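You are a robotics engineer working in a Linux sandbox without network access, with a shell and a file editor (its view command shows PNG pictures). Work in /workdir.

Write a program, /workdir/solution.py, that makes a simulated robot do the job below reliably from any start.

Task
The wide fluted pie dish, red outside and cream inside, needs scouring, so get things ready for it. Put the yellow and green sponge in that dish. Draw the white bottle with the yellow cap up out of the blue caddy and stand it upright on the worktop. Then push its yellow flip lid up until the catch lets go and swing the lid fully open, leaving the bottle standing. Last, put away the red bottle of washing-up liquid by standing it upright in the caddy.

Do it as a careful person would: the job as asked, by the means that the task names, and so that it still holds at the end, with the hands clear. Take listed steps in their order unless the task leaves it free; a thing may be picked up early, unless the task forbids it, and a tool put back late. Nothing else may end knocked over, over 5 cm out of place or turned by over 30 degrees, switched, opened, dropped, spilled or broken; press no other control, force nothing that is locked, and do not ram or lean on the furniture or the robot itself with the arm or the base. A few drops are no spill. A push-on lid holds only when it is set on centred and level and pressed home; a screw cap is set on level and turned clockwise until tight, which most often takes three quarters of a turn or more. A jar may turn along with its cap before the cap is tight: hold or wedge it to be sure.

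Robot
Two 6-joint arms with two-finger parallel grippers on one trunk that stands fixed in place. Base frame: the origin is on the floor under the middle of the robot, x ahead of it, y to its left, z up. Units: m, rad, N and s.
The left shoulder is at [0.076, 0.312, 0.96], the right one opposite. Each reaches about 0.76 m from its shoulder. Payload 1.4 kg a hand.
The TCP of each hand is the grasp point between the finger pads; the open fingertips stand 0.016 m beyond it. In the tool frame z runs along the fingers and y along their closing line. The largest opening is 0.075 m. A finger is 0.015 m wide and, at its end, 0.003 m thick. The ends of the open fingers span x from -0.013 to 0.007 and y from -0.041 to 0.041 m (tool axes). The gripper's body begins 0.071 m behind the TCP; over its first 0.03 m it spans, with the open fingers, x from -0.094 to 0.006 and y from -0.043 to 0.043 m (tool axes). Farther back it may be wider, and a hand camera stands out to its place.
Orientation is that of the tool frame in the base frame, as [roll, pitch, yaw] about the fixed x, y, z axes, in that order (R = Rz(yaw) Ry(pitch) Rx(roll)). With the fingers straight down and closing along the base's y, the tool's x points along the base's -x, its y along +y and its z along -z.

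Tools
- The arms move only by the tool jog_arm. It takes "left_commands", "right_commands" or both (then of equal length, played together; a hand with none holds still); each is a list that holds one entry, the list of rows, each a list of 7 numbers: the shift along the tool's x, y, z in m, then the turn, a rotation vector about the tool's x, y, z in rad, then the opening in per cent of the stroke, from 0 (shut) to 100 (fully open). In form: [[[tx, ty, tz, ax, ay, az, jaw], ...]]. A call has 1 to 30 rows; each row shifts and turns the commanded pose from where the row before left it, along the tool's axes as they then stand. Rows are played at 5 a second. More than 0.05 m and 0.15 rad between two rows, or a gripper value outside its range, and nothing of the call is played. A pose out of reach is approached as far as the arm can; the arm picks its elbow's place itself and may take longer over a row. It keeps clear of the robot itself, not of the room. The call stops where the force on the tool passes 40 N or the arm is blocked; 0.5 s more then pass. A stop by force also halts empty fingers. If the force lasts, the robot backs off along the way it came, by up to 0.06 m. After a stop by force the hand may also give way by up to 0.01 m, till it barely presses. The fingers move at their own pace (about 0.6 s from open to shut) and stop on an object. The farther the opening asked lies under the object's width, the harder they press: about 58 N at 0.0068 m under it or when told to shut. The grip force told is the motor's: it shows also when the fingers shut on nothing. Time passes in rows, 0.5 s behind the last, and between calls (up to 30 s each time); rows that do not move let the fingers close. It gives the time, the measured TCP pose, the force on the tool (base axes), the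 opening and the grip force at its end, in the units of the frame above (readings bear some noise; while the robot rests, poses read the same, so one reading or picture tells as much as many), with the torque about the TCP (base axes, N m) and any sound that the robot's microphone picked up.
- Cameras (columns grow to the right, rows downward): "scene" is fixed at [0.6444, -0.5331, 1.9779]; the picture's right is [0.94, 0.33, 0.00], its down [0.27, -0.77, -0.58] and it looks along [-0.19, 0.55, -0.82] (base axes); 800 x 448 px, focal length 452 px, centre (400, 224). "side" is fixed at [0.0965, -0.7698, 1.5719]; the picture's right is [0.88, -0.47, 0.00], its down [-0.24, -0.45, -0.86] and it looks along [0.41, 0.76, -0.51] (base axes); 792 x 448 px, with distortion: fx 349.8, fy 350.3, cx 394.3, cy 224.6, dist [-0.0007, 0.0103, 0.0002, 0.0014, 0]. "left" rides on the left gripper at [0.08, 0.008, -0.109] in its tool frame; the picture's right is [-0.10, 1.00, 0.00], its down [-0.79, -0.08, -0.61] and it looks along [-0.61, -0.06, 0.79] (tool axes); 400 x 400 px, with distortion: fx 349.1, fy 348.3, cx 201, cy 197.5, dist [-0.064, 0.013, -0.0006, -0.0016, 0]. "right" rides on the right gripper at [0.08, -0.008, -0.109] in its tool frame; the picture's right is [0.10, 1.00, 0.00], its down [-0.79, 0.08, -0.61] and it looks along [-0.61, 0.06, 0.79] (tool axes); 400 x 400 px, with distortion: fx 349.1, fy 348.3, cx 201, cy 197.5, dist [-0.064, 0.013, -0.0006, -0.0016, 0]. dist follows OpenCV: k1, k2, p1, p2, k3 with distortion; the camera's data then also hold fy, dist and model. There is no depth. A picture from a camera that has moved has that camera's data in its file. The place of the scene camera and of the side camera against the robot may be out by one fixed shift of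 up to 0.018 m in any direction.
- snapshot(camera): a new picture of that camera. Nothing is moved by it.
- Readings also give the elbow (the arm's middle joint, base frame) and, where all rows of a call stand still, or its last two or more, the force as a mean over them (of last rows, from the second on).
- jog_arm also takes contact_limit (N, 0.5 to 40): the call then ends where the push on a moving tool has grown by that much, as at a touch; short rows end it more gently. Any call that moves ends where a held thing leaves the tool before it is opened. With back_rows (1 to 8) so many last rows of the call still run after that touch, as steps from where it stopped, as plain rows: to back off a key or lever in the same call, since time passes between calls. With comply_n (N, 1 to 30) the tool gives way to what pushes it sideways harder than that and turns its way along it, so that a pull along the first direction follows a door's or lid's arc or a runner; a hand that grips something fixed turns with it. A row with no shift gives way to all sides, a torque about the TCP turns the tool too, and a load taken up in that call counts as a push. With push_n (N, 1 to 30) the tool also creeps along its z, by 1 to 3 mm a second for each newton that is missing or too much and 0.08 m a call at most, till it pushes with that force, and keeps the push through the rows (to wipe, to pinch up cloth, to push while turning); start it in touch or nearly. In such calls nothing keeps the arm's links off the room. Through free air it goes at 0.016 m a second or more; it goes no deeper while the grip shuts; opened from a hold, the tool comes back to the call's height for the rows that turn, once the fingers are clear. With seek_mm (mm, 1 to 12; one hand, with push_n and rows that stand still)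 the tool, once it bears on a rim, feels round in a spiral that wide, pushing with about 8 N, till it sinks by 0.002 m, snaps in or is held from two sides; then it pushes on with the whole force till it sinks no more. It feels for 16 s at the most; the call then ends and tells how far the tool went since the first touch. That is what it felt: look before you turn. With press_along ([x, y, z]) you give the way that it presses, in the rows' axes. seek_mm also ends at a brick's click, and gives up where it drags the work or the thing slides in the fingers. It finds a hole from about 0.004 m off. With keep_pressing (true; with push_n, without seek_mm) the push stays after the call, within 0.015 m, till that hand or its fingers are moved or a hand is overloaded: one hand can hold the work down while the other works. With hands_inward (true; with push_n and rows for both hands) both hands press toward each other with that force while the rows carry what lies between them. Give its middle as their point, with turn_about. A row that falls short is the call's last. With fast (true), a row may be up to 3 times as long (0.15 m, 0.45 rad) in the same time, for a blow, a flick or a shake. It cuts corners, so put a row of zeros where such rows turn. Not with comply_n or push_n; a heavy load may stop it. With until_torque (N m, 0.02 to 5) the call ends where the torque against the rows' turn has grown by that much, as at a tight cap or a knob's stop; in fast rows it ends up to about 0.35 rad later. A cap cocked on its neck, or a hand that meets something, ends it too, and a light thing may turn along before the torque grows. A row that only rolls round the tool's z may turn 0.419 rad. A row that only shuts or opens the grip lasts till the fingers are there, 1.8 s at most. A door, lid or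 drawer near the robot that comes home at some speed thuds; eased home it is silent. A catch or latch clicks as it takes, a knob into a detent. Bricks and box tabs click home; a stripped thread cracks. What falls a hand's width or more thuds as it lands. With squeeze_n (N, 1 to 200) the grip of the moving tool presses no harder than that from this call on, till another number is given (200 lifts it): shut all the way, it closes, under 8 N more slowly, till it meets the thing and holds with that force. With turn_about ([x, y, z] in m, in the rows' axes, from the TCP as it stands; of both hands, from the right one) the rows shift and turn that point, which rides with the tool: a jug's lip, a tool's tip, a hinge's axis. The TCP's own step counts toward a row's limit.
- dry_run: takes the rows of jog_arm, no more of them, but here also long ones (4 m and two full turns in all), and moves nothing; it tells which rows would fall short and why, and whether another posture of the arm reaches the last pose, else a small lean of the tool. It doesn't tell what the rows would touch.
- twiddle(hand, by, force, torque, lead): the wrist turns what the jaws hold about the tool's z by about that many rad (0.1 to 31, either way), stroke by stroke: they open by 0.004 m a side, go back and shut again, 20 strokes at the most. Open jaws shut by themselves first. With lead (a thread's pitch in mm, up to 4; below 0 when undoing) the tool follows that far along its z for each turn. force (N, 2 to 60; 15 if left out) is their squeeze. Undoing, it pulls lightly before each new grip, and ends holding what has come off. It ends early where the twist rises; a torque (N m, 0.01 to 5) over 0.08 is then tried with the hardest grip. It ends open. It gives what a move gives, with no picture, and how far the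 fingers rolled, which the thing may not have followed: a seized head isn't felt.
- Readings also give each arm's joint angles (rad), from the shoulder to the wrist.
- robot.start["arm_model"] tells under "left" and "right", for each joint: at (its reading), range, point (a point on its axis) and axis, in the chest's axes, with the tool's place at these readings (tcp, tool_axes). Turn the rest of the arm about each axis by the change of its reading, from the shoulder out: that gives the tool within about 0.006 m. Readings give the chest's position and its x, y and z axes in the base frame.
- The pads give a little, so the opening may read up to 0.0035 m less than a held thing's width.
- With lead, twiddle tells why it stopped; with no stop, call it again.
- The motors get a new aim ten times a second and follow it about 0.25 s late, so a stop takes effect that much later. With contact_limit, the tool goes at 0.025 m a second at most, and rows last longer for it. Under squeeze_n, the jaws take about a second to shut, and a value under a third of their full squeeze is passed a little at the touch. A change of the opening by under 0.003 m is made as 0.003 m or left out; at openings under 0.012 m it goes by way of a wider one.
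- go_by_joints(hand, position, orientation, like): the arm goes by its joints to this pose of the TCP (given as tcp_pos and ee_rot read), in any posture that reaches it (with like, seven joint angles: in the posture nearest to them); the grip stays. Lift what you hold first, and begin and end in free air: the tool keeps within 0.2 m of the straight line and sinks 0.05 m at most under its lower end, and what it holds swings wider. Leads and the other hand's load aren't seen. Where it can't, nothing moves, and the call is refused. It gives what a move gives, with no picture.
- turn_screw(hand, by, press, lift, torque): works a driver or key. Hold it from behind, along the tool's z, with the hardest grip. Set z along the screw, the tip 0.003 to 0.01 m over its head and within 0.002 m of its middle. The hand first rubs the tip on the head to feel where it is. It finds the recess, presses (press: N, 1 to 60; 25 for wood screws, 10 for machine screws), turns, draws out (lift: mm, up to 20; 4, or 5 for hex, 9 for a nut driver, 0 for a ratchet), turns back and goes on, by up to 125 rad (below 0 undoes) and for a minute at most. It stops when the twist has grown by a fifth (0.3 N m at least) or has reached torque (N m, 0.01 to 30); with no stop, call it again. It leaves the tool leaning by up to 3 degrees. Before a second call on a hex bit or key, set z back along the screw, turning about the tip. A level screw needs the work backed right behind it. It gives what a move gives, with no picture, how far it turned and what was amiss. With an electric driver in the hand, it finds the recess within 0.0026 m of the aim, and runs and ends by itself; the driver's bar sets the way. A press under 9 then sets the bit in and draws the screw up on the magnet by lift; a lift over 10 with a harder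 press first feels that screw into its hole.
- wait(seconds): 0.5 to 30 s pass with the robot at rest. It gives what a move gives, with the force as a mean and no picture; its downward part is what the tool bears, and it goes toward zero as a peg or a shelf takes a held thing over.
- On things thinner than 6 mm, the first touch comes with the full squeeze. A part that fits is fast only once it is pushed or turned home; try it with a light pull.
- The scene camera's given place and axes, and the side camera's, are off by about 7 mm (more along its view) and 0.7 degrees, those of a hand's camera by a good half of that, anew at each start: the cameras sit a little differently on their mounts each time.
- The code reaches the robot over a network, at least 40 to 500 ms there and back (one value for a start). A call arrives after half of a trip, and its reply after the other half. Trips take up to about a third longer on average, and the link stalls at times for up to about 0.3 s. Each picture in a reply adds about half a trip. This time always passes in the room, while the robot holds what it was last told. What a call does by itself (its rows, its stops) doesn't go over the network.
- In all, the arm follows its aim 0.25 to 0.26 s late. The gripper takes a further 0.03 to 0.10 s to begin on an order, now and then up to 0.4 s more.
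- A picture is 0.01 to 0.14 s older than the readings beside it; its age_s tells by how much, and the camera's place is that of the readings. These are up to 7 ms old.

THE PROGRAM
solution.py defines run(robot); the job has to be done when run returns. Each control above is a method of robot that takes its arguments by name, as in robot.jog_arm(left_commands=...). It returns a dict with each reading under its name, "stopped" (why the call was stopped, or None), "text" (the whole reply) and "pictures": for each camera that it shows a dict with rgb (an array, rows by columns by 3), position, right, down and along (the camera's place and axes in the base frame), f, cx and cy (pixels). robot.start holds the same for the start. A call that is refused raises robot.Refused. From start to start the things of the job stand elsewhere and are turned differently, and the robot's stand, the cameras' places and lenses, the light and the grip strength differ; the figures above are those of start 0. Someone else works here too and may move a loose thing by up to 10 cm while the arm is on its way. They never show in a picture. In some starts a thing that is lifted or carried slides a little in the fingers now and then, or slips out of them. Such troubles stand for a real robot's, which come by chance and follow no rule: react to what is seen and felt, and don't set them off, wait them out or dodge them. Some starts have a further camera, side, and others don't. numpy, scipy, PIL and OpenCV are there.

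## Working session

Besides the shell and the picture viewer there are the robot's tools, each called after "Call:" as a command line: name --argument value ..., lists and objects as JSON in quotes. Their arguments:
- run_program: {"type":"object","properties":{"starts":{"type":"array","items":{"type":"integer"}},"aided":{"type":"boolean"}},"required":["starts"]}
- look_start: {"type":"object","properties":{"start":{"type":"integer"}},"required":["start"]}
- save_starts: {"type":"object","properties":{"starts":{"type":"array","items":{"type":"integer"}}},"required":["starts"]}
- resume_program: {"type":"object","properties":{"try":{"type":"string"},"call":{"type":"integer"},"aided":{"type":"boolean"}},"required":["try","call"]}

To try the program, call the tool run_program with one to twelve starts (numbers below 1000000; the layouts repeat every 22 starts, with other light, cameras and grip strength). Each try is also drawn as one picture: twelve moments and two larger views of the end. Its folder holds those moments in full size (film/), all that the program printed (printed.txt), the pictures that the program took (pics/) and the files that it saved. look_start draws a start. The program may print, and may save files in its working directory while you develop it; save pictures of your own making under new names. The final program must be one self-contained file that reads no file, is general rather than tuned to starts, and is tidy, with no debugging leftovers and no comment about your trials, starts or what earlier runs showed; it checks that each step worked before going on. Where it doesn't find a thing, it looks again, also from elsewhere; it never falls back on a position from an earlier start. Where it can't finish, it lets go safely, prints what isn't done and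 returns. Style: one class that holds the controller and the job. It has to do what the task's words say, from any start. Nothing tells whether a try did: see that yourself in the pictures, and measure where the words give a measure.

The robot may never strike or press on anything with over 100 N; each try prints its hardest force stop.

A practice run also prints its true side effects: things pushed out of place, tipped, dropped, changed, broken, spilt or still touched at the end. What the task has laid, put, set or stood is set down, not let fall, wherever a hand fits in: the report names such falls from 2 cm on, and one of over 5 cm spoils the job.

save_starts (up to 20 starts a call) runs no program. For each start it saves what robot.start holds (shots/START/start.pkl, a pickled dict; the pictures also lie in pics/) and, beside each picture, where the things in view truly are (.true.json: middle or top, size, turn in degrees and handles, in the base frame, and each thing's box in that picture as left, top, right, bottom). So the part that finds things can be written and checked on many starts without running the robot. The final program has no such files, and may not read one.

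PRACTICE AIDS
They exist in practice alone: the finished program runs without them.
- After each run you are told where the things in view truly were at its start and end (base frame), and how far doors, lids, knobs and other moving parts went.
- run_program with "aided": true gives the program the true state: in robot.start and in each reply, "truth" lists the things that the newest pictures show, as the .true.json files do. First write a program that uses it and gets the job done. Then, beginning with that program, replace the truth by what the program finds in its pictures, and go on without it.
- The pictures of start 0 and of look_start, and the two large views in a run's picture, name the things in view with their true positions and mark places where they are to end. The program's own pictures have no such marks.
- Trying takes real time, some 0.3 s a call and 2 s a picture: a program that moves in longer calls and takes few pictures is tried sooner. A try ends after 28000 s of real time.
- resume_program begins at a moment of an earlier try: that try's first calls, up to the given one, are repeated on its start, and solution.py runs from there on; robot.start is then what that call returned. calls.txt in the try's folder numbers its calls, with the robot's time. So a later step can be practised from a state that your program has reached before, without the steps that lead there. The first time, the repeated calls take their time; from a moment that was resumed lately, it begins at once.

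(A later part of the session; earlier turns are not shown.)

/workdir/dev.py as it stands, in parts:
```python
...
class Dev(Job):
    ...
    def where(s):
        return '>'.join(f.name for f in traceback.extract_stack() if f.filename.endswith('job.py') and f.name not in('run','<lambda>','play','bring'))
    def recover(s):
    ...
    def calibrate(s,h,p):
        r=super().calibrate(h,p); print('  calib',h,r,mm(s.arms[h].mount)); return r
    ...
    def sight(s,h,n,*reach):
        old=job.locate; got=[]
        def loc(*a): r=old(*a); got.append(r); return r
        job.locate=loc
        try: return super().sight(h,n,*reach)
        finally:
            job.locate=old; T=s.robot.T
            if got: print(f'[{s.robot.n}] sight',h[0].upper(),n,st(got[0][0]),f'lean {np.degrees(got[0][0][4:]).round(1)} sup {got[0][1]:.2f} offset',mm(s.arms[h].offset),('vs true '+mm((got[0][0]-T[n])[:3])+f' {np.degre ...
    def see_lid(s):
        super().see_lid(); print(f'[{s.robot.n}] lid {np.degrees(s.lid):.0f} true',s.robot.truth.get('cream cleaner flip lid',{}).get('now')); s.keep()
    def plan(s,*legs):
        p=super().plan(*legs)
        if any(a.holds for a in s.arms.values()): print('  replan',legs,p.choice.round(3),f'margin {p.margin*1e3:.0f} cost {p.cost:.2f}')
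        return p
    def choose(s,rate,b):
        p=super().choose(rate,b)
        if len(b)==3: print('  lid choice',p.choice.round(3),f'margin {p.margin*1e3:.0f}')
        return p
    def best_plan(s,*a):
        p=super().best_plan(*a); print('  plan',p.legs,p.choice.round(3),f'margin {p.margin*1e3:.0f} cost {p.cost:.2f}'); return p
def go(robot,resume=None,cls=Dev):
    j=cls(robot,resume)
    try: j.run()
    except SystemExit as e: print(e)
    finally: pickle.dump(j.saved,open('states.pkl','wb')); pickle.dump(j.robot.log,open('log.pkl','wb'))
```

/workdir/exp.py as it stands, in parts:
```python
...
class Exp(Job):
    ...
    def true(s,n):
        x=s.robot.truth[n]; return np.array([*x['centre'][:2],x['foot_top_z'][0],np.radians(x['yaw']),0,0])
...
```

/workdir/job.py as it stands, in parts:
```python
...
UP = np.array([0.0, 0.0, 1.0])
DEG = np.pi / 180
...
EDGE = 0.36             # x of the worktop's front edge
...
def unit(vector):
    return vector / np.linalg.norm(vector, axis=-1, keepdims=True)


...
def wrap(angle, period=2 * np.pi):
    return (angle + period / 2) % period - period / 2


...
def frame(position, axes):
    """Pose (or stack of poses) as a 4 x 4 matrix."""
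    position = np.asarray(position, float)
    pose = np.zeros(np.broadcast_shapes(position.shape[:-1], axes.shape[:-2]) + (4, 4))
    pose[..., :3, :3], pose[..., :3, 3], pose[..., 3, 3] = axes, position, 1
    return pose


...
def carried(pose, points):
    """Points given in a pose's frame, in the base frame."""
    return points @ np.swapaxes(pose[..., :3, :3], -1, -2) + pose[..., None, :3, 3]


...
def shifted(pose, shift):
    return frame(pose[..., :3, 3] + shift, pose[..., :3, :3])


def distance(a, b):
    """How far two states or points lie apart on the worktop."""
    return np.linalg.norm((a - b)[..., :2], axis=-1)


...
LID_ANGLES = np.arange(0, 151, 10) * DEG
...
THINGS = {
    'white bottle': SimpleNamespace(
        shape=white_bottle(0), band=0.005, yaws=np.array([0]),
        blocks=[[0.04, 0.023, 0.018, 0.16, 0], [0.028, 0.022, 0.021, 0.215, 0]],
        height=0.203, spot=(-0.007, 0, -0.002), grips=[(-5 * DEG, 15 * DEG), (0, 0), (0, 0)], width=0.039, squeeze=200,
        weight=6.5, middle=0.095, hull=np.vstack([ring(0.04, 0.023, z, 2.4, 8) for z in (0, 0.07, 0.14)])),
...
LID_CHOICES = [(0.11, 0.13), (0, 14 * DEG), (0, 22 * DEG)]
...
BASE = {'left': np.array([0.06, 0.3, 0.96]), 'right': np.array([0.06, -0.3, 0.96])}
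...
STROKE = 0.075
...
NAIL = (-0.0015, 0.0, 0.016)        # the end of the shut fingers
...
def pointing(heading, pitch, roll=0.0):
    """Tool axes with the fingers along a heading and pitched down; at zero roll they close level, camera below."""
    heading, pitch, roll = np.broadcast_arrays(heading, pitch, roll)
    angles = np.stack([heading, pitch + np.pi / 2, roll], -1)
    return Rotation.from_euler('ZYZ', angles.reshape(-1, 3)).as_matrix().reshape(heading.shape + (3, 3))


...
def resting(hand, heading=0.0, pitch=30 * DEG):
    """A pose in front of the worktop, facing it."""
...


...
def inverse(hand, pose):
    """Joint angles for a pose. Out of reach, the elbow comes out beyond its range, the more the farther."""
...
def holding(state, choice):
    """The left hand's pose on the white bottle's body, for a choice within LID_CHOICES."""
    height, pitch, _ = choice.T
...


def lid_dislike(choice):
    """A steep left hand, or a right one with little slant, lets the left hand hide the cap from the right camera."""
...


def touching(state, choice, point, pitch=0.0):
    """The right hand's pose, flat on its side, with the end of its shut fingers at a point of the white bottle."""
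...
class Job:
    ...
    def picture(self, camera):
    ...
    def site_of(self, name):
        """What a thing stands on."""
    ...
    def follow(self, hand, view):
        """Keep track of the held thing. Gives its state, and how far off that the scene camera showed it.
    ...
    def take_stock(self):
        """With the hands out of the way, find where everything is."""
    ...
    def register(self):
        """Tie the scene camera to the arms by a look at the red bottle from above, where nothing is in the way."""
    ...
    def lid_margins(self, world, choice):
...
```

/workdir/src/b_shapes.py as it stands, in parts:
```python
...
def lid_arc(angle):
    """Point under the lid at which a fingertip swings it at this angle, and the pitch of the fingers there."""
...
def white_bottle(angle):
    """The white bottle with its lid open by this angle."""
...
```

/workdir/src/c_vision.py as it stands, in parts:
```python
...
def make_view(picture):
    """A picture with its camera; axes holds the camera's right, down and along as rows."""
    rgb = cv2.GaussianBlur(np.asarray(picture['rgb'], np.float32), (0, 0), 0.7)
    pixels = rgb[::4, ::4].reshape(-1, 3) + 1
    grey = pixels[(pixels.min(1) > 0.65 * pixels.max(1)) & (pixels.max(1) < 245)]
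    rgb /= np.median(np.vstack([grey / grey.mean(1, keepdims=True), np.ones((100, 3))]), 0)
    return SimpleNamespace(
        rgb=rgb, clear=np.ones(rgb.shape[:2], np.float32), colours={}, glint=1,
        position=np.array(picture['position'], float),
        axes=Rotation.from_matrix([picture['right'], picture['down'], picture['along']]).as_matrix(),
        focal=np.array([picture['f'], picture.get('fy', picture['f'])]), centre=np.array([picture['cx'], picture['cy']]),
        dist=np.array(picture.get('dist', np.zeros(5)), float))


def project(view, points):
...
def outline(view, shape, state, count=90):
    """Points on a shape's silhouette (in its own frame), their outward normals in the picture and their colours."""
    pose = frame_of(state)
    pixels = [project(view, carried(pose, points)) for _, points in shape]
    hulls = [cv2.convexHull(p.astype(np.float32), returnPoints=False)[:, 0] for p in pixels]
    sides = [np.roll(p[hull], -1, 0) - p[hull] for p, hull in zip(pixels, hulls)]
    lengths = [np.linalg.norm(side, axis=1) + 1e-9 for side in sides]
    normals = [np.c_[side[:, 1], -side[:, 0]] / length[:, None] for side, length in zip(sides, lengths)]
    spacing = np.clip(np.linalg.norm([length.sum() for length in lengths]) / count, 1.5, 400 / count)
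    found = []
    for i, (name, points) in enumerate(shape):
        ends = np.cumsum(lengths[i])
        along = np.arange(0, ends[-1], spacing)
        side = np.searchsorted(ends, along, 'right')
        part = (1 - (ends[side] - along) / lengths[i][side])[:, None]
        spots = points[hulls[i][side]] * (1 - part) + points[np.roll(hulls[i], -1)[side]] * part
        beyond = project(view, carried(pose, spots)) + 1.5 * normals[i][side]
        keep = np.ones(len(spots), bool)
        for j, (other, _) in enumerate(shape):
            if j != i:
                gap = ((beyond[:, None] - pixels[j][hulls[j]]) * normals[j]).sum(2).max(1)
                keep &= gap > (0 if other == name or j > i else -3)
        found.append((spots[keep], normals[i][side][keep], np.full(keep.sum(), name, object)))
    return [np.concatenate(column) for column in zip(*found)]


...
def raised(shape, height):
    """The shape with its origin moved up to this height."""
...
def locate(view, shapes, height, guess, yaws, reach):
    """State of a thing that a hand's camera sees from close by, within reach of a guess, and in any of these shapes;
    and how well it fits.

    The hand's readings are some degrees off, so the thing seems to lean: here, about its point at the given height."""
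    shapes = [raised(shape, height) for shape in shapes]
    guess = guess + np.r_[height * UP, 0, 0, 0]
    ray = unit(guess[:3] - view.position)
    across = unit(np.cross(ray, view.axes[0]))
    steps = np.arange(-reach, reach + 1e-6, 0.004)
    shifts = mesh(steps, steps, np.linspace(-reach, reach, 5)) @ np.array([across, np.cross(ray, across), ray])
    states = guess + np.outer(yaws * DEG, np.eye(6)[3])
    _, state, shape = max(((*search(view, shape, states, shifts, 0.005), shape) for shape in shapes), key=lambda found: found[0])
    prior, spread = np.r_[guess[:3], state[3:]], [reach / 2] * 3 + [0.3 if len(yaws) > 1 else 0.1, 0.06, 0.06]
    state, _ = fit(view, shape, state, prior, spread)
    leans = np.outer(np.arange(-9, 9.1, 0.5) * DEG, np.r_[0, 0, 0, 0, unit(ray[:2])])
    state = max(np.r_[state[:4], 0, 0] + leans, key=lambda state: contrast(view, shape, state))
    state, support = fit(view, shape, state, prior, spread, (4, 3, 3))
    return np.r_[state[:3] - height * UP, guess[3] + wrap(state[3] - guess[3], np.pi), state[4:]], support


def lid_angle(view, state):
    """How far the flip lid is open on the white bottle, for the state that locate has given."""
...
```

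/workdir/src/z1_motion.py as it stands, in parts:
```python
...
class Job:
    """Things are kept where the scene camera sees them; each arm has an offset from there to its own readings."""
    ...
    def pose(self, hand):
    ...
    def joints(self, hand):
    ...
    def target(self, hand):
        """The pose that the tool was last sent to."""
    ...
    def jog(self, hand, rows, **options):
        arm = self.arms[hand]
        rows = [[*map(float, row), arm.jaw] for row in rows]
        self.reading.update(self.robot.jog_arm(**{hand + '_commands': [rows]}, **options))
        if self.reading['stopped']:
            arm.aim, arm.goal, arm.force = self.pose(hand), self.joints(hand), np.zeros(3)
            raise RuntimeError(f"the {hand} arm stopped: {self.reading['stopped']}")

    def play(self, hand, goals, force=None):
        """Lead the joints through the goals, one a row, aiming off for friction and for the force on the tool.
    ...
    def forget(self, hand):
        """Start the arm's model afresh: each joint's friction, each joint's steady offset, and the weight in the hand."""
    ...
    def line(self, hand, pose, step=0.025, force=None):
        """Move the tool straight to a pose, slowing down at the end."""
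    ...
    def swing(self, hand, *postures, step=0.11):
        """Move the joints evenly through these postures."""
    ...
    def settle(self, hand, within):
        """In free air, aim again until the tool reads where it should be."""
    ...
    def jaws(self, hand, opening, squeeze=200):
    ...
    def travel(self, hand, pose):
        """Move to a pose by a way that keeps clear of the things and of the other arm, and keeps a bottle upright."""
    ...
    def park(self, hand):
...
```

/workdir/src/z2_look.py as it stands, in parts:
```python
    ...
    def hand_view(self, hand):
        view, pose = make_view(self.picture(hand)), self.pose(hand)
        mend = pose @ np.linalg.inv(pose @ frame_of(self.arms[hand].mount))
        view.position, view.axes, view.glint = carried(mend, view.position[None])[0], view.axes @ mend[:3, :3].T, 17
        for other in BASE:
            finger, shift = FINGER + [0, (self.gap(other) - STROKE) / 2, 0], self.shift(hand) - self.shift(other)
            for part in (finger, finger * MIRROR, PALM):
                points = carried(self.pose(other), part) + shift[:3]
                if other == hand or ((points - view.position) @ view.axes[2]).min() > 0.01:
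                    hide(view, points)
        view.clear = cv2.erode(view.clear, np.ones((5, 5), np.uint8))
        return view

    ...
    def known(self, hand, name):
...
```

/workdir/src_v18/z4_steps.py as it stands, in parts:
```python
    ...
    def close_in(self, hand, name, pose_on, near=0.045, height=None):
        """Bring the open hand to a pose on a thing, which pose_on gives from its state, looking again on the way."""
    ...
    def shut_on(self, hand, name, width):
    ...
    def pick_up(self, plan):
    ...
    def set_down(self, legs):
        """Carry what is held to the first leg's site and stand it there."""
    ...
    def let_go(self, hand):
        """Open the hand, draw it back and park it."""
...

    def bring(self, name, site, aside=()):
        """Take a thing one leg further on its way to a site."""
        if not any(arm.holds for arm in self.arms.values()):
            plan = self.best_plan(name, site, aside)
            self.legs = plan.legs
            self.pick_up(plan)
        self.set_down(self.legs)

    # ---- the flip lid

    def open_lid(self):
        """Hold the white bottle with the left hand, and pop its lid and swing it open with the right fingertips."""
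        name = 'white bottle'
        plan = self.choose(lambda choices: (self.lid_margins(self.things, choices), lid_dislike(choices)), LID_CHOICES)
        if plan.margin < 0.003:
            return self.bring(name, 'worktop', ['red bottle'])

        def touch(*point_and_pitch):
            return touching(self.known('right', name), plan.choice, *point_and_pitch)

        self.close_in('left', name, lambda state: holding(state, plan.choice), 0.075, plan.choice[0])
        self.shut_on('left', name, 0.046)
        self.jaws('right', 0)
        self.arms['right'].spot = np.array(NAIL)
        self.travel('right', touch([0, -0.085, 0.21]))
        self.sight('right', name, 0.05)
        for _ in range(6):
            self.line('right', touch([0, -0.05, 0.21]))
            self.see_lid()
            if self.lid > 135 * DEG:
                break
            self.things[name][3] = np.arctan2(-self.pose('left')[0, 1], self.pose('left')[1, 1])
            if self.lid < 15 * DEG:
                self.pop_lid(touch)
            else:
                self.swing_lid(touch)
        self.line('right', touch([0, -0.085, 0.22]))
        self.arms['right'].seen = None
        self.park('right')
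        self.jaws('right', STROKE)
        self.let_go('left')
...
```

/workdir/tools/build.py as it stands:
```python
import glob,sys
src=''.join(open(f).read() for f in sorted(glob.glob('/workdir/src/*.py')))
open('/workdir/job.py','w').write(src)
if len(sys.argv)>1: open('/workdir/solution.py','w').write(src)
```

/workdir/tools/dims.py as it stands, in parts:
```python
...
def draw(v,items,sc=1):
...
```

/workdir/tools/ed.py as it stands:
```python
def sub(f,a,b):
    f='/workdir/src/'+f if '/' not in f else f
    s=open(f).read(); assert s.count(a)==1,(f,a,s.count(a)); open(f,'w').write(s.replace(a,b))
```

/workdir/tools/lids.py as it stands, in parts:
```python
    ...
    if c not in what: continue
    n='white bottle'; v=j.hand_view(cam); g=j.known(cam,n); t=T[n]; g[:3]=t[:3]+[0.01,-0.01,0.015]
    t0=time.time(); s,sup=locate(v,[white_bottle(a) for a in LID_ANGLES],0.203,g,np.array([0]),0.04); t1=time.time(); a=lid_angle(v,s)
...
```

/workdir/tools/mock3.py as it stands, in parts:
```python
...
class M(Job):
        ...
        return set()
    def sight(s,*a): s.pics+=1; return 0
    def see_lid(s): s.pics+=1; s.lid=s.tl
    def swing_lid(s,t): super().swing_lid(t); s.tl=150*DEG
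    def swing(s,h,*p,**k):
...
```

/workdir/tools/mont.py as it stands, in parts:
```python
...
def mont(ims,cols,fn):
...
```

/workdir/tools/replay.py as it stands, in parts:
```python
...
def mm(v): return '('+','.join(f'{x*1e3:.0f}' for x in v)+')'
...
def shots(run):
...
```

View /workdir/view/p.png

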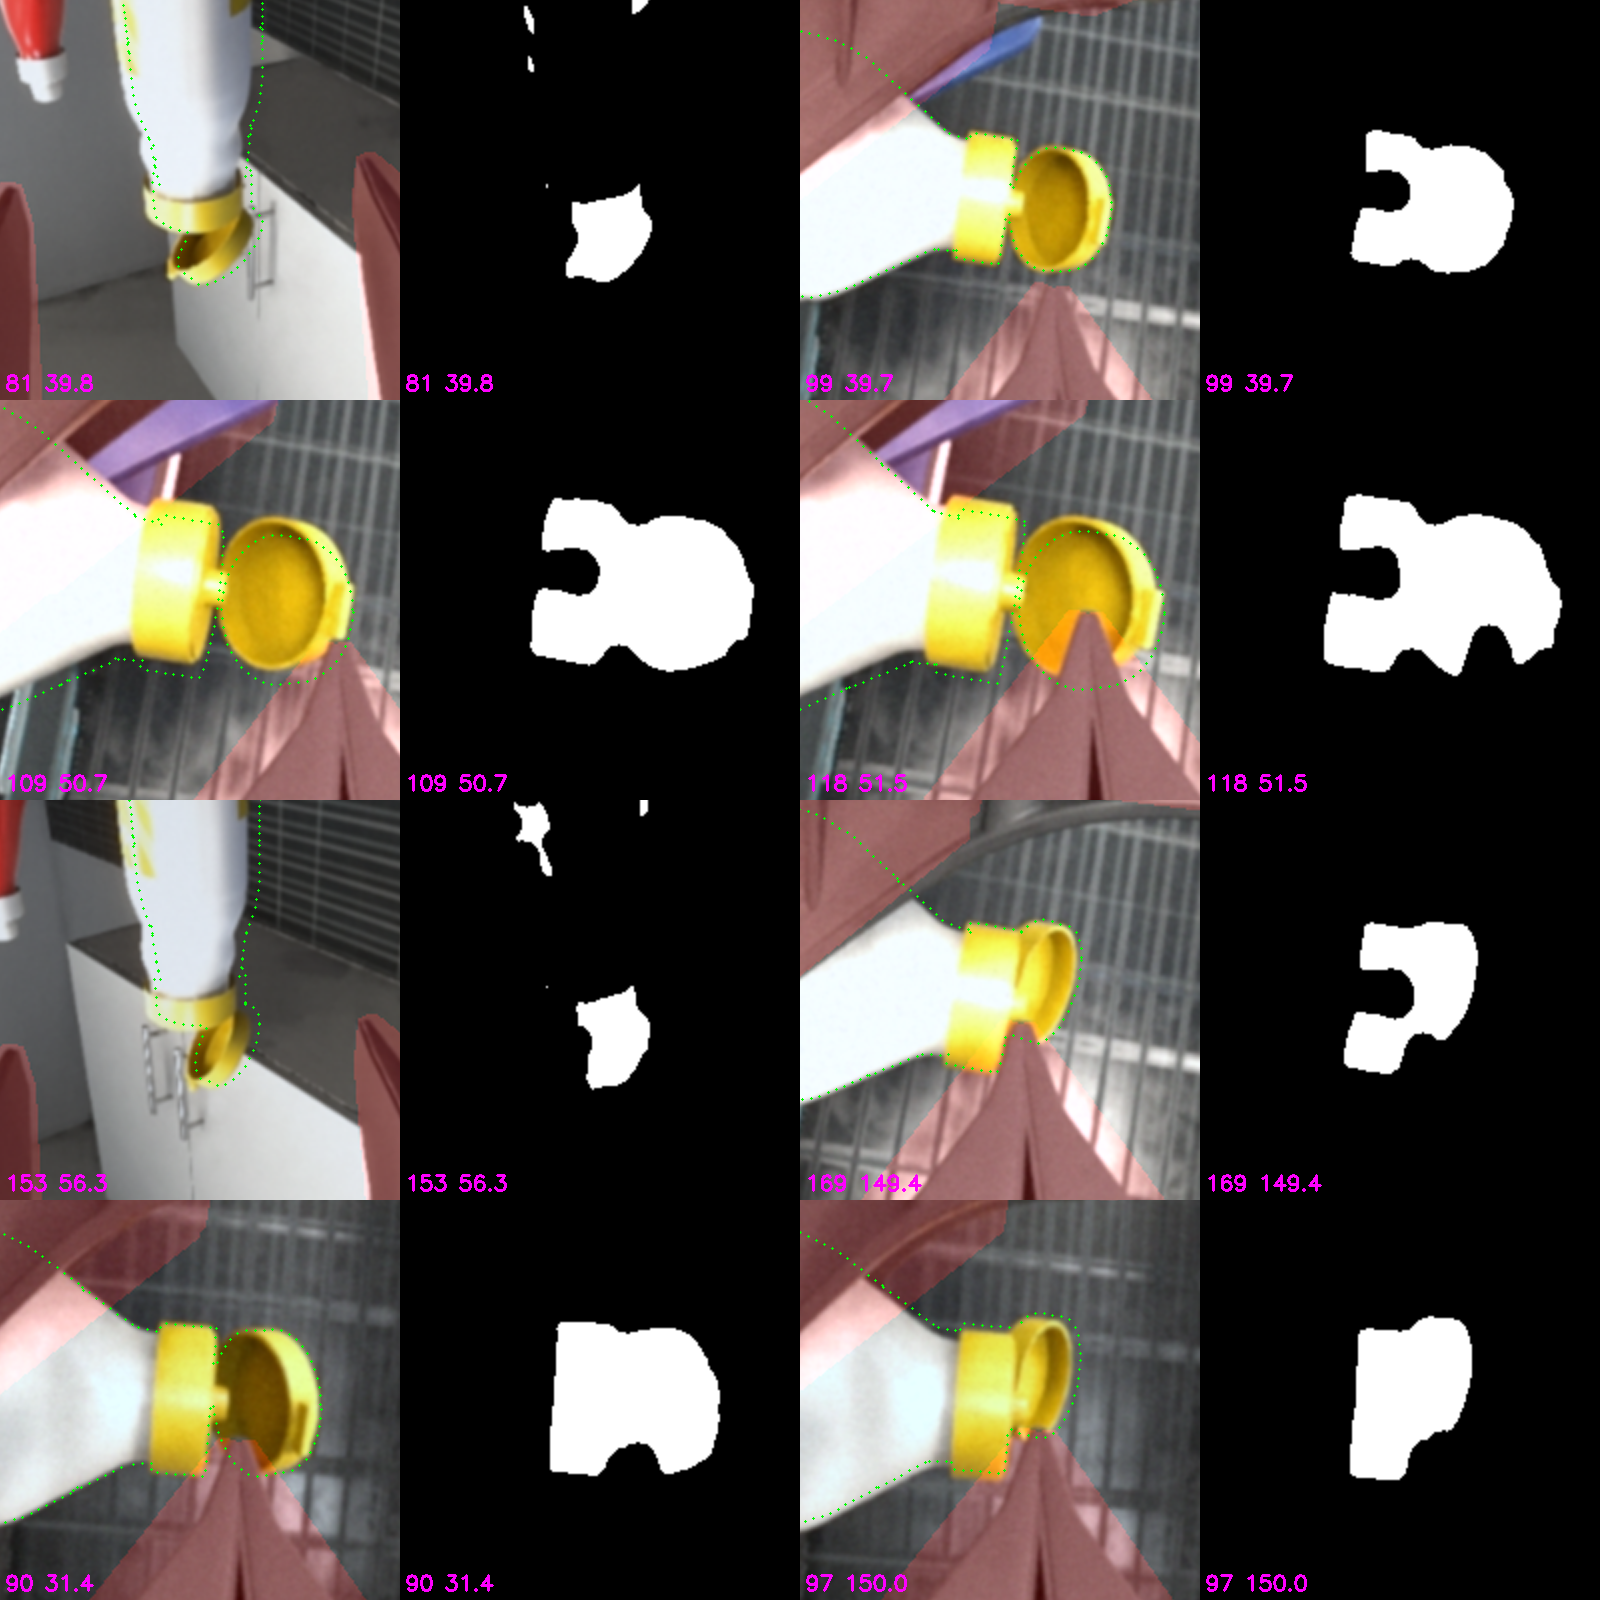

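```bash
cd /workdir && export OMP_NUM_THREADS=1 && python3 - <<'E'
import sys; sys.path.insert(0,'tools')
from ed import sub
sub('c_vision.py','''        beyond = project(view, carried(pose, spots)) + 1.5 * normals[i][side]
        keep = np.ones(len(spots), bool)
        for j, (other, _) in enumerate(shape):
            if j != i:
                gap = ((beyond[:, None] - pixels[j][hulls[j]]) * normals[j]).sum(2).max(1)
''','''        border = project(view, carried(pose, spots))
        keep = np.ones(len(spots), bool)
        for j, (other, _) in enumerate(shape):
            if j != i:
                beyond = border + (1 + view.glint / 2 if other == name else 1.5) * normals[i][side]
                gap = ((beyond[:, None] - pixels[j][hulls[j]]) * normals[j]).sum(2).max(1)
''')
s=open('tools/lids.py').read()
s=s.replace("g[:3]=t[:3]+[0.01,-0.01,0.015]","g[:3]=t[:3]+[0.01,-0.01,0.015]; g[3]=t[3]+0.05; v.glint=int(os.environ.get('G',17))\n    if os.environ.get('OPEN') and not lid>1: continue")
open('tools/lids.py','w').write(s)
E
python3 tools/build.py; (OPEN=1 G=17 python3 tools/lids.py 018_start1 018_start2 > /tmp/a.txt &  OPEN=1 G=27 python3 tools/lids.py 018_start1 018_start2 > /tmp/b.txt; wait); paste <(cut -c11-80 /tmp/a.txt) <(cut -c20-80 /tmp/b.txt) | column -t -s$'\t'
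```

```text
bash: column: command not found
```

```bash
paste <(cut -c11-75 /tmp/a.txt) <(cut -c20-75 /tmp/b.txt) | expand -t 70
```

```text
 81 left (8,-25,38) [ 4.4 -0.2  0.7] 0.53 lid 0 true 39.8  2.0s 0     (-2,-10,15) [ 5.8  1.9 -2. ] 0.54 lid 40 true 39.8  2.0s
 88 left (-3,-5,15) [ 1.7  3.4 -1. ] 0.53 lid 40 true 39.8  2.4s      (-1,-9,18) [ 5.7  4.1 -1. ] 0.49 lid 30 true 39.8  2.4s 
 90 left (-1,-2,23) [ 5.7  0.1 -1.3] 0.48 lid 30 true 39.8  2.7s      (-1,-5,17) [ 3.7  2.8 -1. ] 0.59 lid 30 true 39.8  2.9s 
 92 left (9,-12,37) [12.8  0.7  0.2] 0.58 lid 0 true 39.8  2.7s 0     (-2,-1,11) [ 1.   2.3 -1.2] 0.66 lid 30 true 39.8  2.6s 
 94 left (-3,-0,18) [2.  2.8 0.3] 0.54 lid 40 true 39.8  3.2s 0.1     (-5,1,9) [-0.7  0.3 -1.9] 0.80 lid 40 true 39.8  3.0s 0.
 99 right (4,3,34) [3.  2.5 2.2] 0.84 lid 20 true 39.7  2.2s 0.1s      (-10,-2,29) [2.8 3.2 5.3] 0.75 lid 40 true 39.7  1.7s 0
 101 right (-15,2,25) [2.3 4.  5.3] 0.87 lid 40 true 39.7  2.5s 0     t (-12,3,22) [0.9 3.7 2.1] 0.94 lid 40 true 39.7  2.6s 0
 104 right (14,9,34) [ 4.3 -0.5  0.5] 0.82 lid 20 true 39.7  2.3s     t (14,9,34) [ 4.3 -0.4  0.2] 0.75 lid 30 true 39.7  2.6s
 109 right (-14,2,24) [1.8 4.1 4.1] 0.79 lid 50 true 50.7  2.0s 0     t (-14,2,24) [1.1 3.9 4.8] 0.77 lid 40 true 50.7  2.4s 0
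 111 right (-10,1,21) [0.8 4.2 1. ] 0.65 lid 40 true 50.6  2.3s 0     t (-11,1,23) [0.9 4.4 1.5] 0.67 lid 50 true 50.6  2.3s 0
 116 right (-12,2,23) [1.7 4.2 2.7] 0.66 lid 40 true 51.5  2.4s 0     t (-13,1,24) [1.3 4.1 4.1] 0.76 lid 40 true 51.5  2.1s 0
 118 right (-15,0,23) [-1.5  5.   2.5] 0.80 lid 40 true 51.5  2.2     t (-18,-1,26) [-1.5  5.5  7.3] 0.67 lid 40 true 51.5  2.
 124 right (-15,1,25) [1.7 4.4 4.9] 0.78 lid 50 true 55.1  2.2s 0     t (-16,1,25) [2.  4.2 5.3] 0.85 lid 50 true 55.1  2.2s 0
 126 right (11,7,33) [4.8 0.7 0.6] 0.50 lid 30 true 55.1  2.4s 0.     t (-14,0,24) [2.2 4.6 3.5] 0.71 lid 50 true 55.1  2.5s 0
 131 right (-14,1,25) [0.6 4.6 3.5] 0.74 lid 50 true 55.0  2.3s 0     t (-14,0,25) [3.3 4.3 4.7] 0.80 lid 50 true 55.0  2.4s 0
 133 right (16,9,34) [ 4.4 -0.3 -0.2] 0.67 lid 30 true 55.0  2.6s     t (-15,-0,24) [-0.9  5.1  4. ] 0.75 lid 50 true 55.0  2.
 138 right (-15,-0,25) [0.8 4.6 3.9] 0.80 lid 60 true 55.0  2.6s      t (-12,1,22) [0.7 4.7 1.1] 0.92 lid 50 true 55.0  2.0s 0
 140 right (-11,1,21) [-0.8  4.7  0.6] 0.69 lid 50 true 55.0  2.6     t (-13,-0,24) [3.1 4.5 2.6] 0.78 lid 50 true 55.0  2.9s 
 153 left (2,-13,19) [1.5 1.2 0.4] 0.52 lid 50 true 56.3  2.2s 0.      (-7,-1,7) [-0.   1.7 -1.4] 0.64 lid 50 true 56.3  1.9s 
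 155 left (-6,3,6) [ 0.7 -2.  -2.8] 0.52 lid 50 true 56.3  1.9s 0      (-6,3,6) [-0.2 -2.4 -3. ] 0.53 lid 50 true 56.3  2.3s 0
 160 right (-9,0,20) [1.4 3.6 2.8] 0.56 lid 10 true 56.3  1.8s 0.     t (-9,0,20) [1.3 3.7 2.6] 0.68 lid 0 true 56.3  1.7s 0.1
 162 right (-10,-1,21) [0.7 4.2 0.8] 0.90 lid 50 true 56.2  2.1s      t (-10,-1,21) [0.8 4.3 0.6] 0.90 lid 60 true 56.2  2.3s 
 163 right (-11,-1,21) [0.8 4.2 0.8] 0.93 lid 50 true 56.2  2.2s      t (-10,-1,21) [0.8 4.1 0.4] 0.93 lid 50 true 56.2  2.2s 
 169 right (-2,1,22) [0.2 2.5 4.9] 0.97 lid 140 true 149.4  1.9s      t (-2,1,22) [0.3 2.5 5.1] 0.97 lid 140 true 149.4  2.0s 
 90 right (6,1,-1) [4.  2.8 1.5] 0.76 lid 30 true 31.4  2.7s 0.1s      (5,1,-6) [ 1.6 -0.6  0.3] 0.97 lid 30 true 31.4  2.5s 0
 91 right (4,1,-6) [ 3.  -0.5  1.7] 0.95 lid 30 true 31.4  2.1s 0      (5,1,-6) [ 2.6 -0.6  1. ] 0.97 lid 30 true 31.4  2.5s 0
 97 right (6,-0,-6) [ 0.8 -0.7  2.5] 0.97 lid 150 true 150.0  2.2      (6,-0,-6) [ 0.8 -0.8  2.5] 0.97 lid 150 true 150.0  2.5
```

```bash
cd /workdir && export OMP_NUM_THREADS=1 && python3 - <<'E'
import sys; sys.path.insert(0,'tools')
from ed import sub
sub('z2_look.py','''view.position, view.axes, view.glint = carried(mend, view.position[None])[0], view.axes @ mend[:3, :3].T, 17''','''view.position, view.axes = carried(mend, view.position[None])[0], view.axes @ mend[:3, :3].T''')
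sub('c_vision.py','''    ray = unit(guess[:3] - view.position)
''','''    ray = unit(guess[:3] - view.position)
    view.glint = 1 + 2 * round(0.005 * view.focal[0] / np.linalg.norm(guess[:3] - view.position))
''')
sub('c_vision.py','''"""A picture with its camera; axes holds the camera's right, down and along as rows."""''','''"""A picture with its camera; axes holds the camera's right, down and along as rows, and glint is the width in
    pixels up to which a gap in a colour is taken for a highlight."""''')
open('tools/sights.py','w').write('''"""sights.py RUN [lo hi]: redo all hand sightings of a dev run (from the stored state) and draw them"""
from replay import *
run=sys.argv[1]; lo,hi=(int(sys.argv[2]),int(sys.argv[3])) if len(sys.argv)>3 else (0,9999)
txt=open(glob.glob(f'/workdir/runs/{run}*')[0]+'/printed.txt').read(); ims=[]
what={int(a):(b,r) for a,b,r in re.findall(r'\\[(\\d+)\\] sight \\w (white bottle|red bottle|sponge|caddy|dish)(.*)',txt)}
for c,cam,j,T,lid in shots(run):
    if c not in what or not lo<=c<=hi: continue
    n,old=what[c]; v=j.hand_view(cam); th=THINGS[n]; g=j.known(cam,n); t=T.get(n,g); anyl=n[0]=='w' and (j.lid_pushes>0 or (lid or 0)>1)
    reach=float((re.findall(r'reach ([0-9.]+)',old) or [0.04])[0])
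    t0=time.time(); s,sup=locate(v,[white_bottle(a) for a in LID_ANGLES] if anyl else [th.shape],th.height,g,th.yaws if n=='sponge' and reach>0.03 else np.array([0]),reach)
    a=lid_angle(v,s) if anyl else 0; shape=white_bottle(a) if n[0]=='w' else th.shape
    print(c,cam,n,mm((s-t)[:3]),np.degrees(np.r_[wrap(s[3]-t[3],np.pi),s[4:]]).round(1),f'{sup:.2f}',f'lid {a/DEG:.0f}/{lid}' if anyl else '','| was',*re.findall(r'lean.*sup \\S+|vs true.*',old),flush=True)
    im=draw(v,[(raised(shape,th.height),s+np.r_[0,0,th.height,0,0,0])],1); cv2.putText(im,str(c),(5,390),0,0.7,(255,0,255),2); ims.append(im)
mont(ims,4,'/workdir/view/p.png')
''')
E
python3 tools/build.py; (python3 tools/sights.py 018_start2 > /tmp/a.txt & python3 tools/sights.py 018_start1 0 70 > /tmp/b.txt; wait);  (python3 tools/sights.py 016 > /tmp/c.txt & python3 tools/sights.py 018_start1 170 999 > /tmp/d.txt; wait); cat /tmp/[abcd].txt
```

```text
7 right red bottle (-20,-42,-25) [ 0.7  0.1 -0.2] 0.07  | was lean [0.8 1. ] sup 0.80 vs true (-1,-1,-4) 1
11 right red bottle (11,2,-7) [6.  0.2 1. ] 0.90  | was lean [0.2 2.5] sup 0.85 vs true (6,0,-12) 2
13 right red bottle (7,1,-7) [4.4 0.3 1.8] 0.73  | was lean [0.6 1.1] sup 0.83 vs true (7,1,-7) 3
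31 right sponge (-0,8,-4) [0.7 0.5 1.9] 0.98  | was lean [0.5 1.9] sup 0.98 vs true (-0,8,-4) 1
33 right sponge (1,7,-4) [0.3 0.7 1.6] 0.82  | was lean [0.7 1.6] sup 0.81 vs true (1,7,-4) 0
52 left white bottle (3,2,-2) [-0.9  0.4  0.2] 0.89  | was lean [0.4 0.1] sup 0.94 vs true (3,2,-2) -1
54 left white bottle (3,-0,-1) [-0.5  0.4  0.6] 0.86  | was lean [0.4 0.7] sup 0.96 vs true (3,-0,-2) -0
71 left white bottle (5,-0,-2) [0.4 0.6 0.2] 0.66  | was lean [-1.  -0.5] sup 0.65 vs true (5,-0,-3) -1
73 left white bottle (4,1,-3) [-1.8 -0.8 -0.3] 0.62  | was lean [-0.4 -0.1] sup 0.57 vs true (4,-1,-2) -1
78 right white bottle (3,0,-7) [-1.3  0.2  0.5] 0.88  | was lean [0.2 0.7] sup 0.88 vs true (3,0,-7) -1
82 right white bottle (10,2,-5) [-0.4 -1.4  1.5] 1.00  | was lean [0.1 1.4] sup 0.93 vs true (4,1,-6) -2
91 right white bottle (0,1,-4) [-3.2  0.7  2.2] 0.62 lid 30/31.4 | was lean [-0.4  1.8] sup 0.79 vs true (4,1,-6) 1
106 right red bottle (7,2,-4) [5.9 0.4 1.2] 0.92  | was lean [0.1 2. ] sup 0.98 vs true (9,2,-5) 5
108 right red bottle (6,2,-5) [ 8.7 -0.5  3.8] 0.78  | was lean [0.6 1.4] sup 0.79 vs true (4,1,-7) 3
7 right red bottle (1,3,12) [-1.7  2.6  0.1] 0.61  | was lean [2.6 0.2] sup 0.64 vs true (0,3,13) -3
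11 right sponge (17,9,-6) [-4.2 -0.1 -2.7] 0.70  | was lean [7.7 2.7] sup 0.79 vs true (29,-4,-10) -1
17 right sponge (19,-4,0) [-4.4  0.8  0.2] 0.65  | was lean [1.  0.1] sup 0.65 vs true (19,-4,0) -4
19 right sponge (17,-9,4) [-3.7  2.6 -0.2] 0.53  | was lean [ 2.5 -0.2] sup 0.54 vs true (17,-9,4) -4
37 left white bottle (-1,-3,7) [-0.8  2.1 -0. ] 0.95  | was lean [ 2.1 -0.1] sup 1.00 vs true (-1,-3,7) -1
39 left white bottle (-0,-2,7) [-1.6  2.  -0. ] 0.90  | was lean [ 2.  -0.1] sup 0.93 vs true (-1,-2,7) -2
56 left white bottle (-8,0,3) [-1.1  1.  -3. ] 0.53  | was lean [ 0.5 -3.3] sup 0.58 vs true (-4,2,2) -1
58 left white bottle (-9,2,3) [-2.4 -0.1 -3.3] 0.60  | was lean [ 0.6 -3. ] sup 0.67 vs true (-4,1,4) -2
63 right white bottle (-11,-1,25) [-2.3  5.2  0.1] 0.79  | was lean [5.2 0.1] sup 0.79 vs true (-11,-1,25) -2
67 right white bottle (-10,-2,22) [-0.2  5.2  0.9] 1.00  | was lean [5.3 1.1] sup 1.00 vs true (-10,-2,22) -1
55 left white bottle (18,-9,-2) [ 0.1 -2.8  6.3] 0.81  | was vs true (14,-1,-6) -1
58 left white bottle (12,4,-7) [-0.   0.7  5.9] 0.79  | was vs true (11,5,-8) -1
63 left white bottle (14,5,-8) [0.4 0.8 6. ] 0.80  | was vs true (13,7,-9) -1
68 right white bottle (6,-1,-2) [-0.6  1.3  2. ] 1.00  | was vs true (5,-1,-2) -1
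74 right white bottle (6,-1,-1) [-1.7  0.5  0.5] 0.61  | was vs true (37,-8,4) -0
83 left white bottle (11,4,-8) [1.6 0.7 5.9] 0.74  | was vs true (11,3,-7) 0
86 left white bottle (12,3,-7) [2.  0.4 5.8] 0.77  | was vs true (11,3,-7) 1
91 right white bottle (4,-1,-2) [0.6 1.4 1.4] 0.96  | was vs true (10,-1,-2) 1
95 right white bottle (4,-17,-0) [-1.9 -2.1 -1.2] 0.23  | was vs true (60,-9,9) 2
104 left white bottle (10,3,-8) [ 2.7 -0.1  5.5] 0.71  | was vs true (12,1,-7) 2
107 left white bottle (12,5,-7) [ 2.9 -0.3  5.5] 0.81  | was vs true (11,7,-9) 3
112 left white bottle (13,6,-7) [ 3.2 -0.6  5.3] 0.81  | was vs true (15,4,-6) 4
117 right white bottle (4,-1,-2) [3.1 1.4 2.5] 0.95  | was vs true (10,-1,-2) 3
121 right white bottle (25,-6,3) [ 1.6  0.7 -0.4] 0.42  | was vs true (52,-12,8) 3
130 left white bottle (9,5,-10) [ 2.9 -1.5  5.1] 0.72  | was vs true (10,4,-9) 3
132 left white bottle (10,6,-10) [5.4 2.3 5.6] 0.82  | was vs true (13,-0,-5) 3
135 left white bottle (12,6,-10) [4.4 2.7 6. ] 0.79  | was vs true (14,2,-5) 3
140 right white bottle (1,-1,-2) [2.2 1.8 1. ] 1.00  | was vs true (28,-1,0) 2
147 right white bottle (5,0,-2) [-2.2  1.2  1. ] 0.71  | was vs true (20,-1,-5) -2
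152 right white bottle (21,-5,3) [-3.   1.   0.2] 0.92  | was vs true (36,-8,2) -3
157 right white bottle (36,-10,10) [-5.8  2.1 -0.1] 0.35  | was vs true (17,-6,-0) -6
178 left red bottle (0,-3,12) [-2.1  0.2  0.4] 0.93  | was lean [0.1 0.3] sup 1.00 vs true (-0,-2,12) -2
180 left red bottle (1,-0,12) [-1.8 -0.5 -0.9] 0.92  | was lean [-0.7 -1.1] sup 0.94 vs true (-0,1,11) -2
```

```bash
cd /workdir && python3 - <<'E'
import sys; sys.path.insert(0,'tools')
from ed import sub
sub('z1_motion.py','''        if self.reading['stopped']:
            arm.aim, arm.goal, arm.force = self.pose(hand), self.joints(hand), np.zeros(3)
            raise RuntimeError(f"the {hand} arm stopped: {self.reading['stopped']}")
''','''        reason = self.reading['stopped']
        if reason:
            self.take_over(hand)
            raise RuntimeError(f'the {hand} arm stopped: {reason}')

    def take_over(self, hand):
        """A stop leaves the commanded pose unknown, so command outright the pose that the tool now has."""
        arm = self.arms[hand]
        arm.aim, arm.goal, arm.force = self.pose(hand), self.joints(hand), np.zeros(3)
        self.reading.update(self.robot.go_by_joints(hand=hand, position=self.reading[hand + '_tcp_pos'],
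                                                    orientation=self.reading[hand + '_ee_rot'],
                                                    like=self.reading[hand + '_joint angles']))
''')
s=open('src/z4_steps.py').read()
a=s.index('    def bring(');
s=s[:a]+'''    def bring(self, name, site, aside=()):
        """Take a thing one leg further on its way to a site."""
        plan = self.best_plan(name, site, aside)
        self.legs = plan.legs
        self.pick_up(plan)
        self.set_down(plan.legs)

    # ---- the flip lid

    def open_lid(self):
        """Hold the white bottle with the left hand, and pop its lid and swing it open with the right fingertips."""
        name = 'white bottle'
        plan = self.choose(lambda choices: (self.lid_margins(self.things, choices), lid_dislike(choices)), LID_CHOICES)
        if plan.margin < 0.003:
            return self.bring(name, 'worktop', ['red bottle'])

        def touch(*point_and_pitch):
            self.things[name][3] = np.arctan2(-self.pose('left')[0, 1], self.pose('left')[1, 1])
            return touching(self.known('right', name), plan.choice, *point_and_pitch)

        self.close_in('left', name, lambda state: holding(state, plan.choice), 0.075, plan.choice[0])
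        self.shut_on('left', name, 0.046)
        self.jaws('right', 0)
        self.arms['right'].spot = np.array(NAIL)
        self.travel('right', touch([0, -0.085, 0.21]))
        self.sight('right', name, 0.05)
        for _ in range(5):
            if self.lid > 135 * DEG:
                break
            if self.lid < 15 * DEG:
                self.pop_lid(touch)
            else:
                self.swing_lid(touch)
            self.line('right', touch([0, -0.055, 0.21]))
            self.sight('right', name, 0.012)
        self.line('right', touch([0, -0.085, 0.22]))
        self.arms['right'].seen = None
        self.park('right')
        self.jaws('right', STROKE)
        self.let_go('left')

    def pop_lid(self, touch):
        """Set the fingertips against the collar under the tab and push up, harder and harder, until they come free."""
        for _ in range(3):
            self.line('right', touch([0, -0.033, 0.199]), 0.012)
            self.settle('right', 0.002)
            if self.sight('right', 'white bottle', 0.012) < 0.004:
                break
        arm, ahead, push = self.arms['right'], self.target('right')[:3, 2], 12 if self.lid_pushes else 9.5
        self.line('right', touch([0, -0.019, 0.199]), 0.005, -1.5 * ahead)
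        self.lid_pushes += 1
        goals = [inverse('right', touch([0, -0.018, 0.204]))] * 20
        self.attempt(lambda: self.play('right', goals, -push * UP - (1.5 + 0.2 * push) * ahead))
        arm.goal, arm.force = self.joints('right'), np.zeros(3)
        self.line('right', shifted(self.pose('right'), -0.035 * ahead), force=np.zeros(3))

    def swing_lid(self, touch):
        """Reach under the raised lid and follow its arc to a little past its stop."""
        angles = np.linspace(max(self.lid - 25 * DEG, 8 * DEG), 165 * DEG, 18)
        point, pitch = lid_arc(angles[0])
        self.line('right', touch(point - [0, 0.012, 0], pitch), 0.01)
        self.play('right', [inverse('right', touch(*lid_arc(angle))) for angle in angles], np.zeros(3))
        self.line('right', touch([0, 0.01, 0.255], 25 * DEG), 0.012)
        self.line('right', touch([0, -0.04, 0.24]))

    # ---- the job

    def get_ready(self):
        calibrated = {hand: self.calibrate(hand, self.robot.start['pictures'][hand]) for hand in BASE}
        for hand in BASE:
            self.line(hand, frame([EDGE - 0.09, self.pose(hand)[1, 3], 1.0], pointing(0.0, 80 * DEG)))
            if not calibrated[hand]:
                self.swing(hand, inverse(hand, resting(hand)), inverse(hand, shifted(resting(hand, pitch=-10 * DEG), [0.04, 0, 0.12])))
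                self.calibrate(hand, self.picture(hand))
            self.swing(hand, inverse(hand, resting(hand)))

    def steps_left(self):
        """The steps that are not known to be done, each with its action."""
        sure = set(THINGS) - self.unsure if len(self.things) == len(THINGS) else ()
        sites = {name: self.site_of(name) for name in sure}
        steps = [('put the sponge in the dish', lambda: self.bring('sponge', 'dish', ['red bottle']),
                  sites.get('sponge') == 'dish' and distance(self.things['sponge'], self.things['dish']) < 0.065),
                 ('stand the white bottle on the worktop', lambda: self.bring('white bottle', 'worktop', ['red bottle']),
                  sites.get('white bottle') == 'worktop'),
                 ('open the flip lid', self.open_lid, self.lid > 135 * DEG),
                 ('stand the red bottle in the caddy', lambda: self.bring('red bottle', 'caddy'),
                  sites.get('red bottle') == 'caddy')]
        return [(text, action) for text, action, done in steps if not done]

    def work(self):
        """See how things stand and do the first step that is left, until none is."""
        self.take_stock()
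        if self.usual_offset is None:
            self.register()
        for _ in range(10):
            steps = self.steps_left()
            if not steps:
                return
            text, action = steps[0]
            print('Next:', text)
            action()
            self.take_stock()

    def recover(self):
        """After a mishap, draw back the empty hands and set down what is still held: where it was to go, or, if that
        fails too, anywhere on the worktop."""
        for hand in ('right', 'left'):
            arm = self.arms[hand]
            if not arm.holds or self.gap(hand) < 0.4 * THINGS[arm.holds].width:
                self.forget(hand)
                self.let_go(hand)
        for hand, arm in self.arms.items():
            if arm.holds:
                legs, self.legs = self.legs, [(arm.holds, hand, 'worktop')]
                self.line(hand, shifted(self.target(hand), 0.02 * UP))
                self.set_down(legs)

    def attempt(self, action):
        """Run an action; tells if it went through."""
        try:
            action()
        except (RuntimeError, self.robot.Refused) as trouble:
            print('Trouble:', trouble)
            return False
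        return True

    def run(self):
        self.attempt(self.get_ready)
        for _ in range(10):
            if self.attempt(self.work) or not any(self.attempt(self.recover) for _ in range(4)):
                break
        steps = [text for text, _ in self.steps_left()]
        print('Not done: ' + '; '.join(steps) if steps else 'The job is done.')


def run(robot):
    Job(robot).run()
'''
open('src/z4_steps.py','w').write(s)
s=open('dev.py').read()
s=s.replace('''f'lean {np.degrees(got[0][0][4:]).round(1)} sup {got[0][1]:.2f} offset',''','''f'reach {reach[0]} lean {np.degrees(got[0][0][4:]).round(1)} sup {got[0][1]:.2f}',(f"lid {np.degrees(s.lid):.0f}/{s.robot.truth.get('cream cleaner flip lid',{}).get('now')}" if n[0]=='w' and s.lid_pushes else ''),'offset',''')
s=s.replace("            job.locate=old; T=s.robot.T\n","            job.locate=old; T=s.robot.T; s.keep()\n")
a=s.index('    def see_lid'); b=s.index('    def plan(')
s=s[:a]+'''    def follow(s,h,v):
        r=super().follow(h,v)
        if s.arms[h].holds=='red bottle': print(f'  follow off {r[1]*1e3:.0f} offset',mm(s.arms[h].offset))
        return r
'''+s[b:]
s=s.replace("not in('run','<lambda>','play','bring')","not in('run','<lambda>','play','bring','attempt','work','<genexpr>')").replace("LIMIT=3","LIMIT=5")
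open('dev.py','w').write(s)
s=open('tools/mock3.py').read()
s=s.replace("    def sight(s,*a): s.pics+=1; return 0\n    def see_lid(s): s.pics+=1; s.lid=s.tl\n","    def sight(s,*a): s.pics+=1; s.lid=s.tl; return 0\n")
open('tools/mock3.py','w').write(s)
E
python3 tools/build.py
cat > solution.py <<'E'
import sys
sys.path.insert(0,'/workdir')
import dev
from dev import *
class X(Dev):
    def run(s):
        ch=np.array([0.13,0.03,0.24]); T=lambda *p:touching(s.known('right','white bottle'),ch,*p)
        s.line('right',T([0,-0.04,0.235])); s.line('right',T([0,-0.003,0.235])); s.line('right',T([0,-0.003,0.216]),0.005,np.zeros(3))
        s.attempt(lambda:s.play('right',[s.arms['right'].goal]*10,12*UP))
        print(s.reading['text'])
        s.line('right',T([0,-0.003,0.235])); s.line('right',T([0,-0.04,0.235])); s.line('right',T([0,-0.055,0.21]))
        s.pop_lid(T); s.line('right',T([0,-0.055,0.21])); s.sight('right','white bottle',0.012)
        s.swing_lid(T); s.line('right',T([0,-0.055,0.21])); s.sight('right','white bottle',0.012)
        s.line('right',T([0,-0.085,0.22])); s.park('right')
def run(robot): dev.go(robot,('018_start1',66),X)
E
```

```text
(no output)
```

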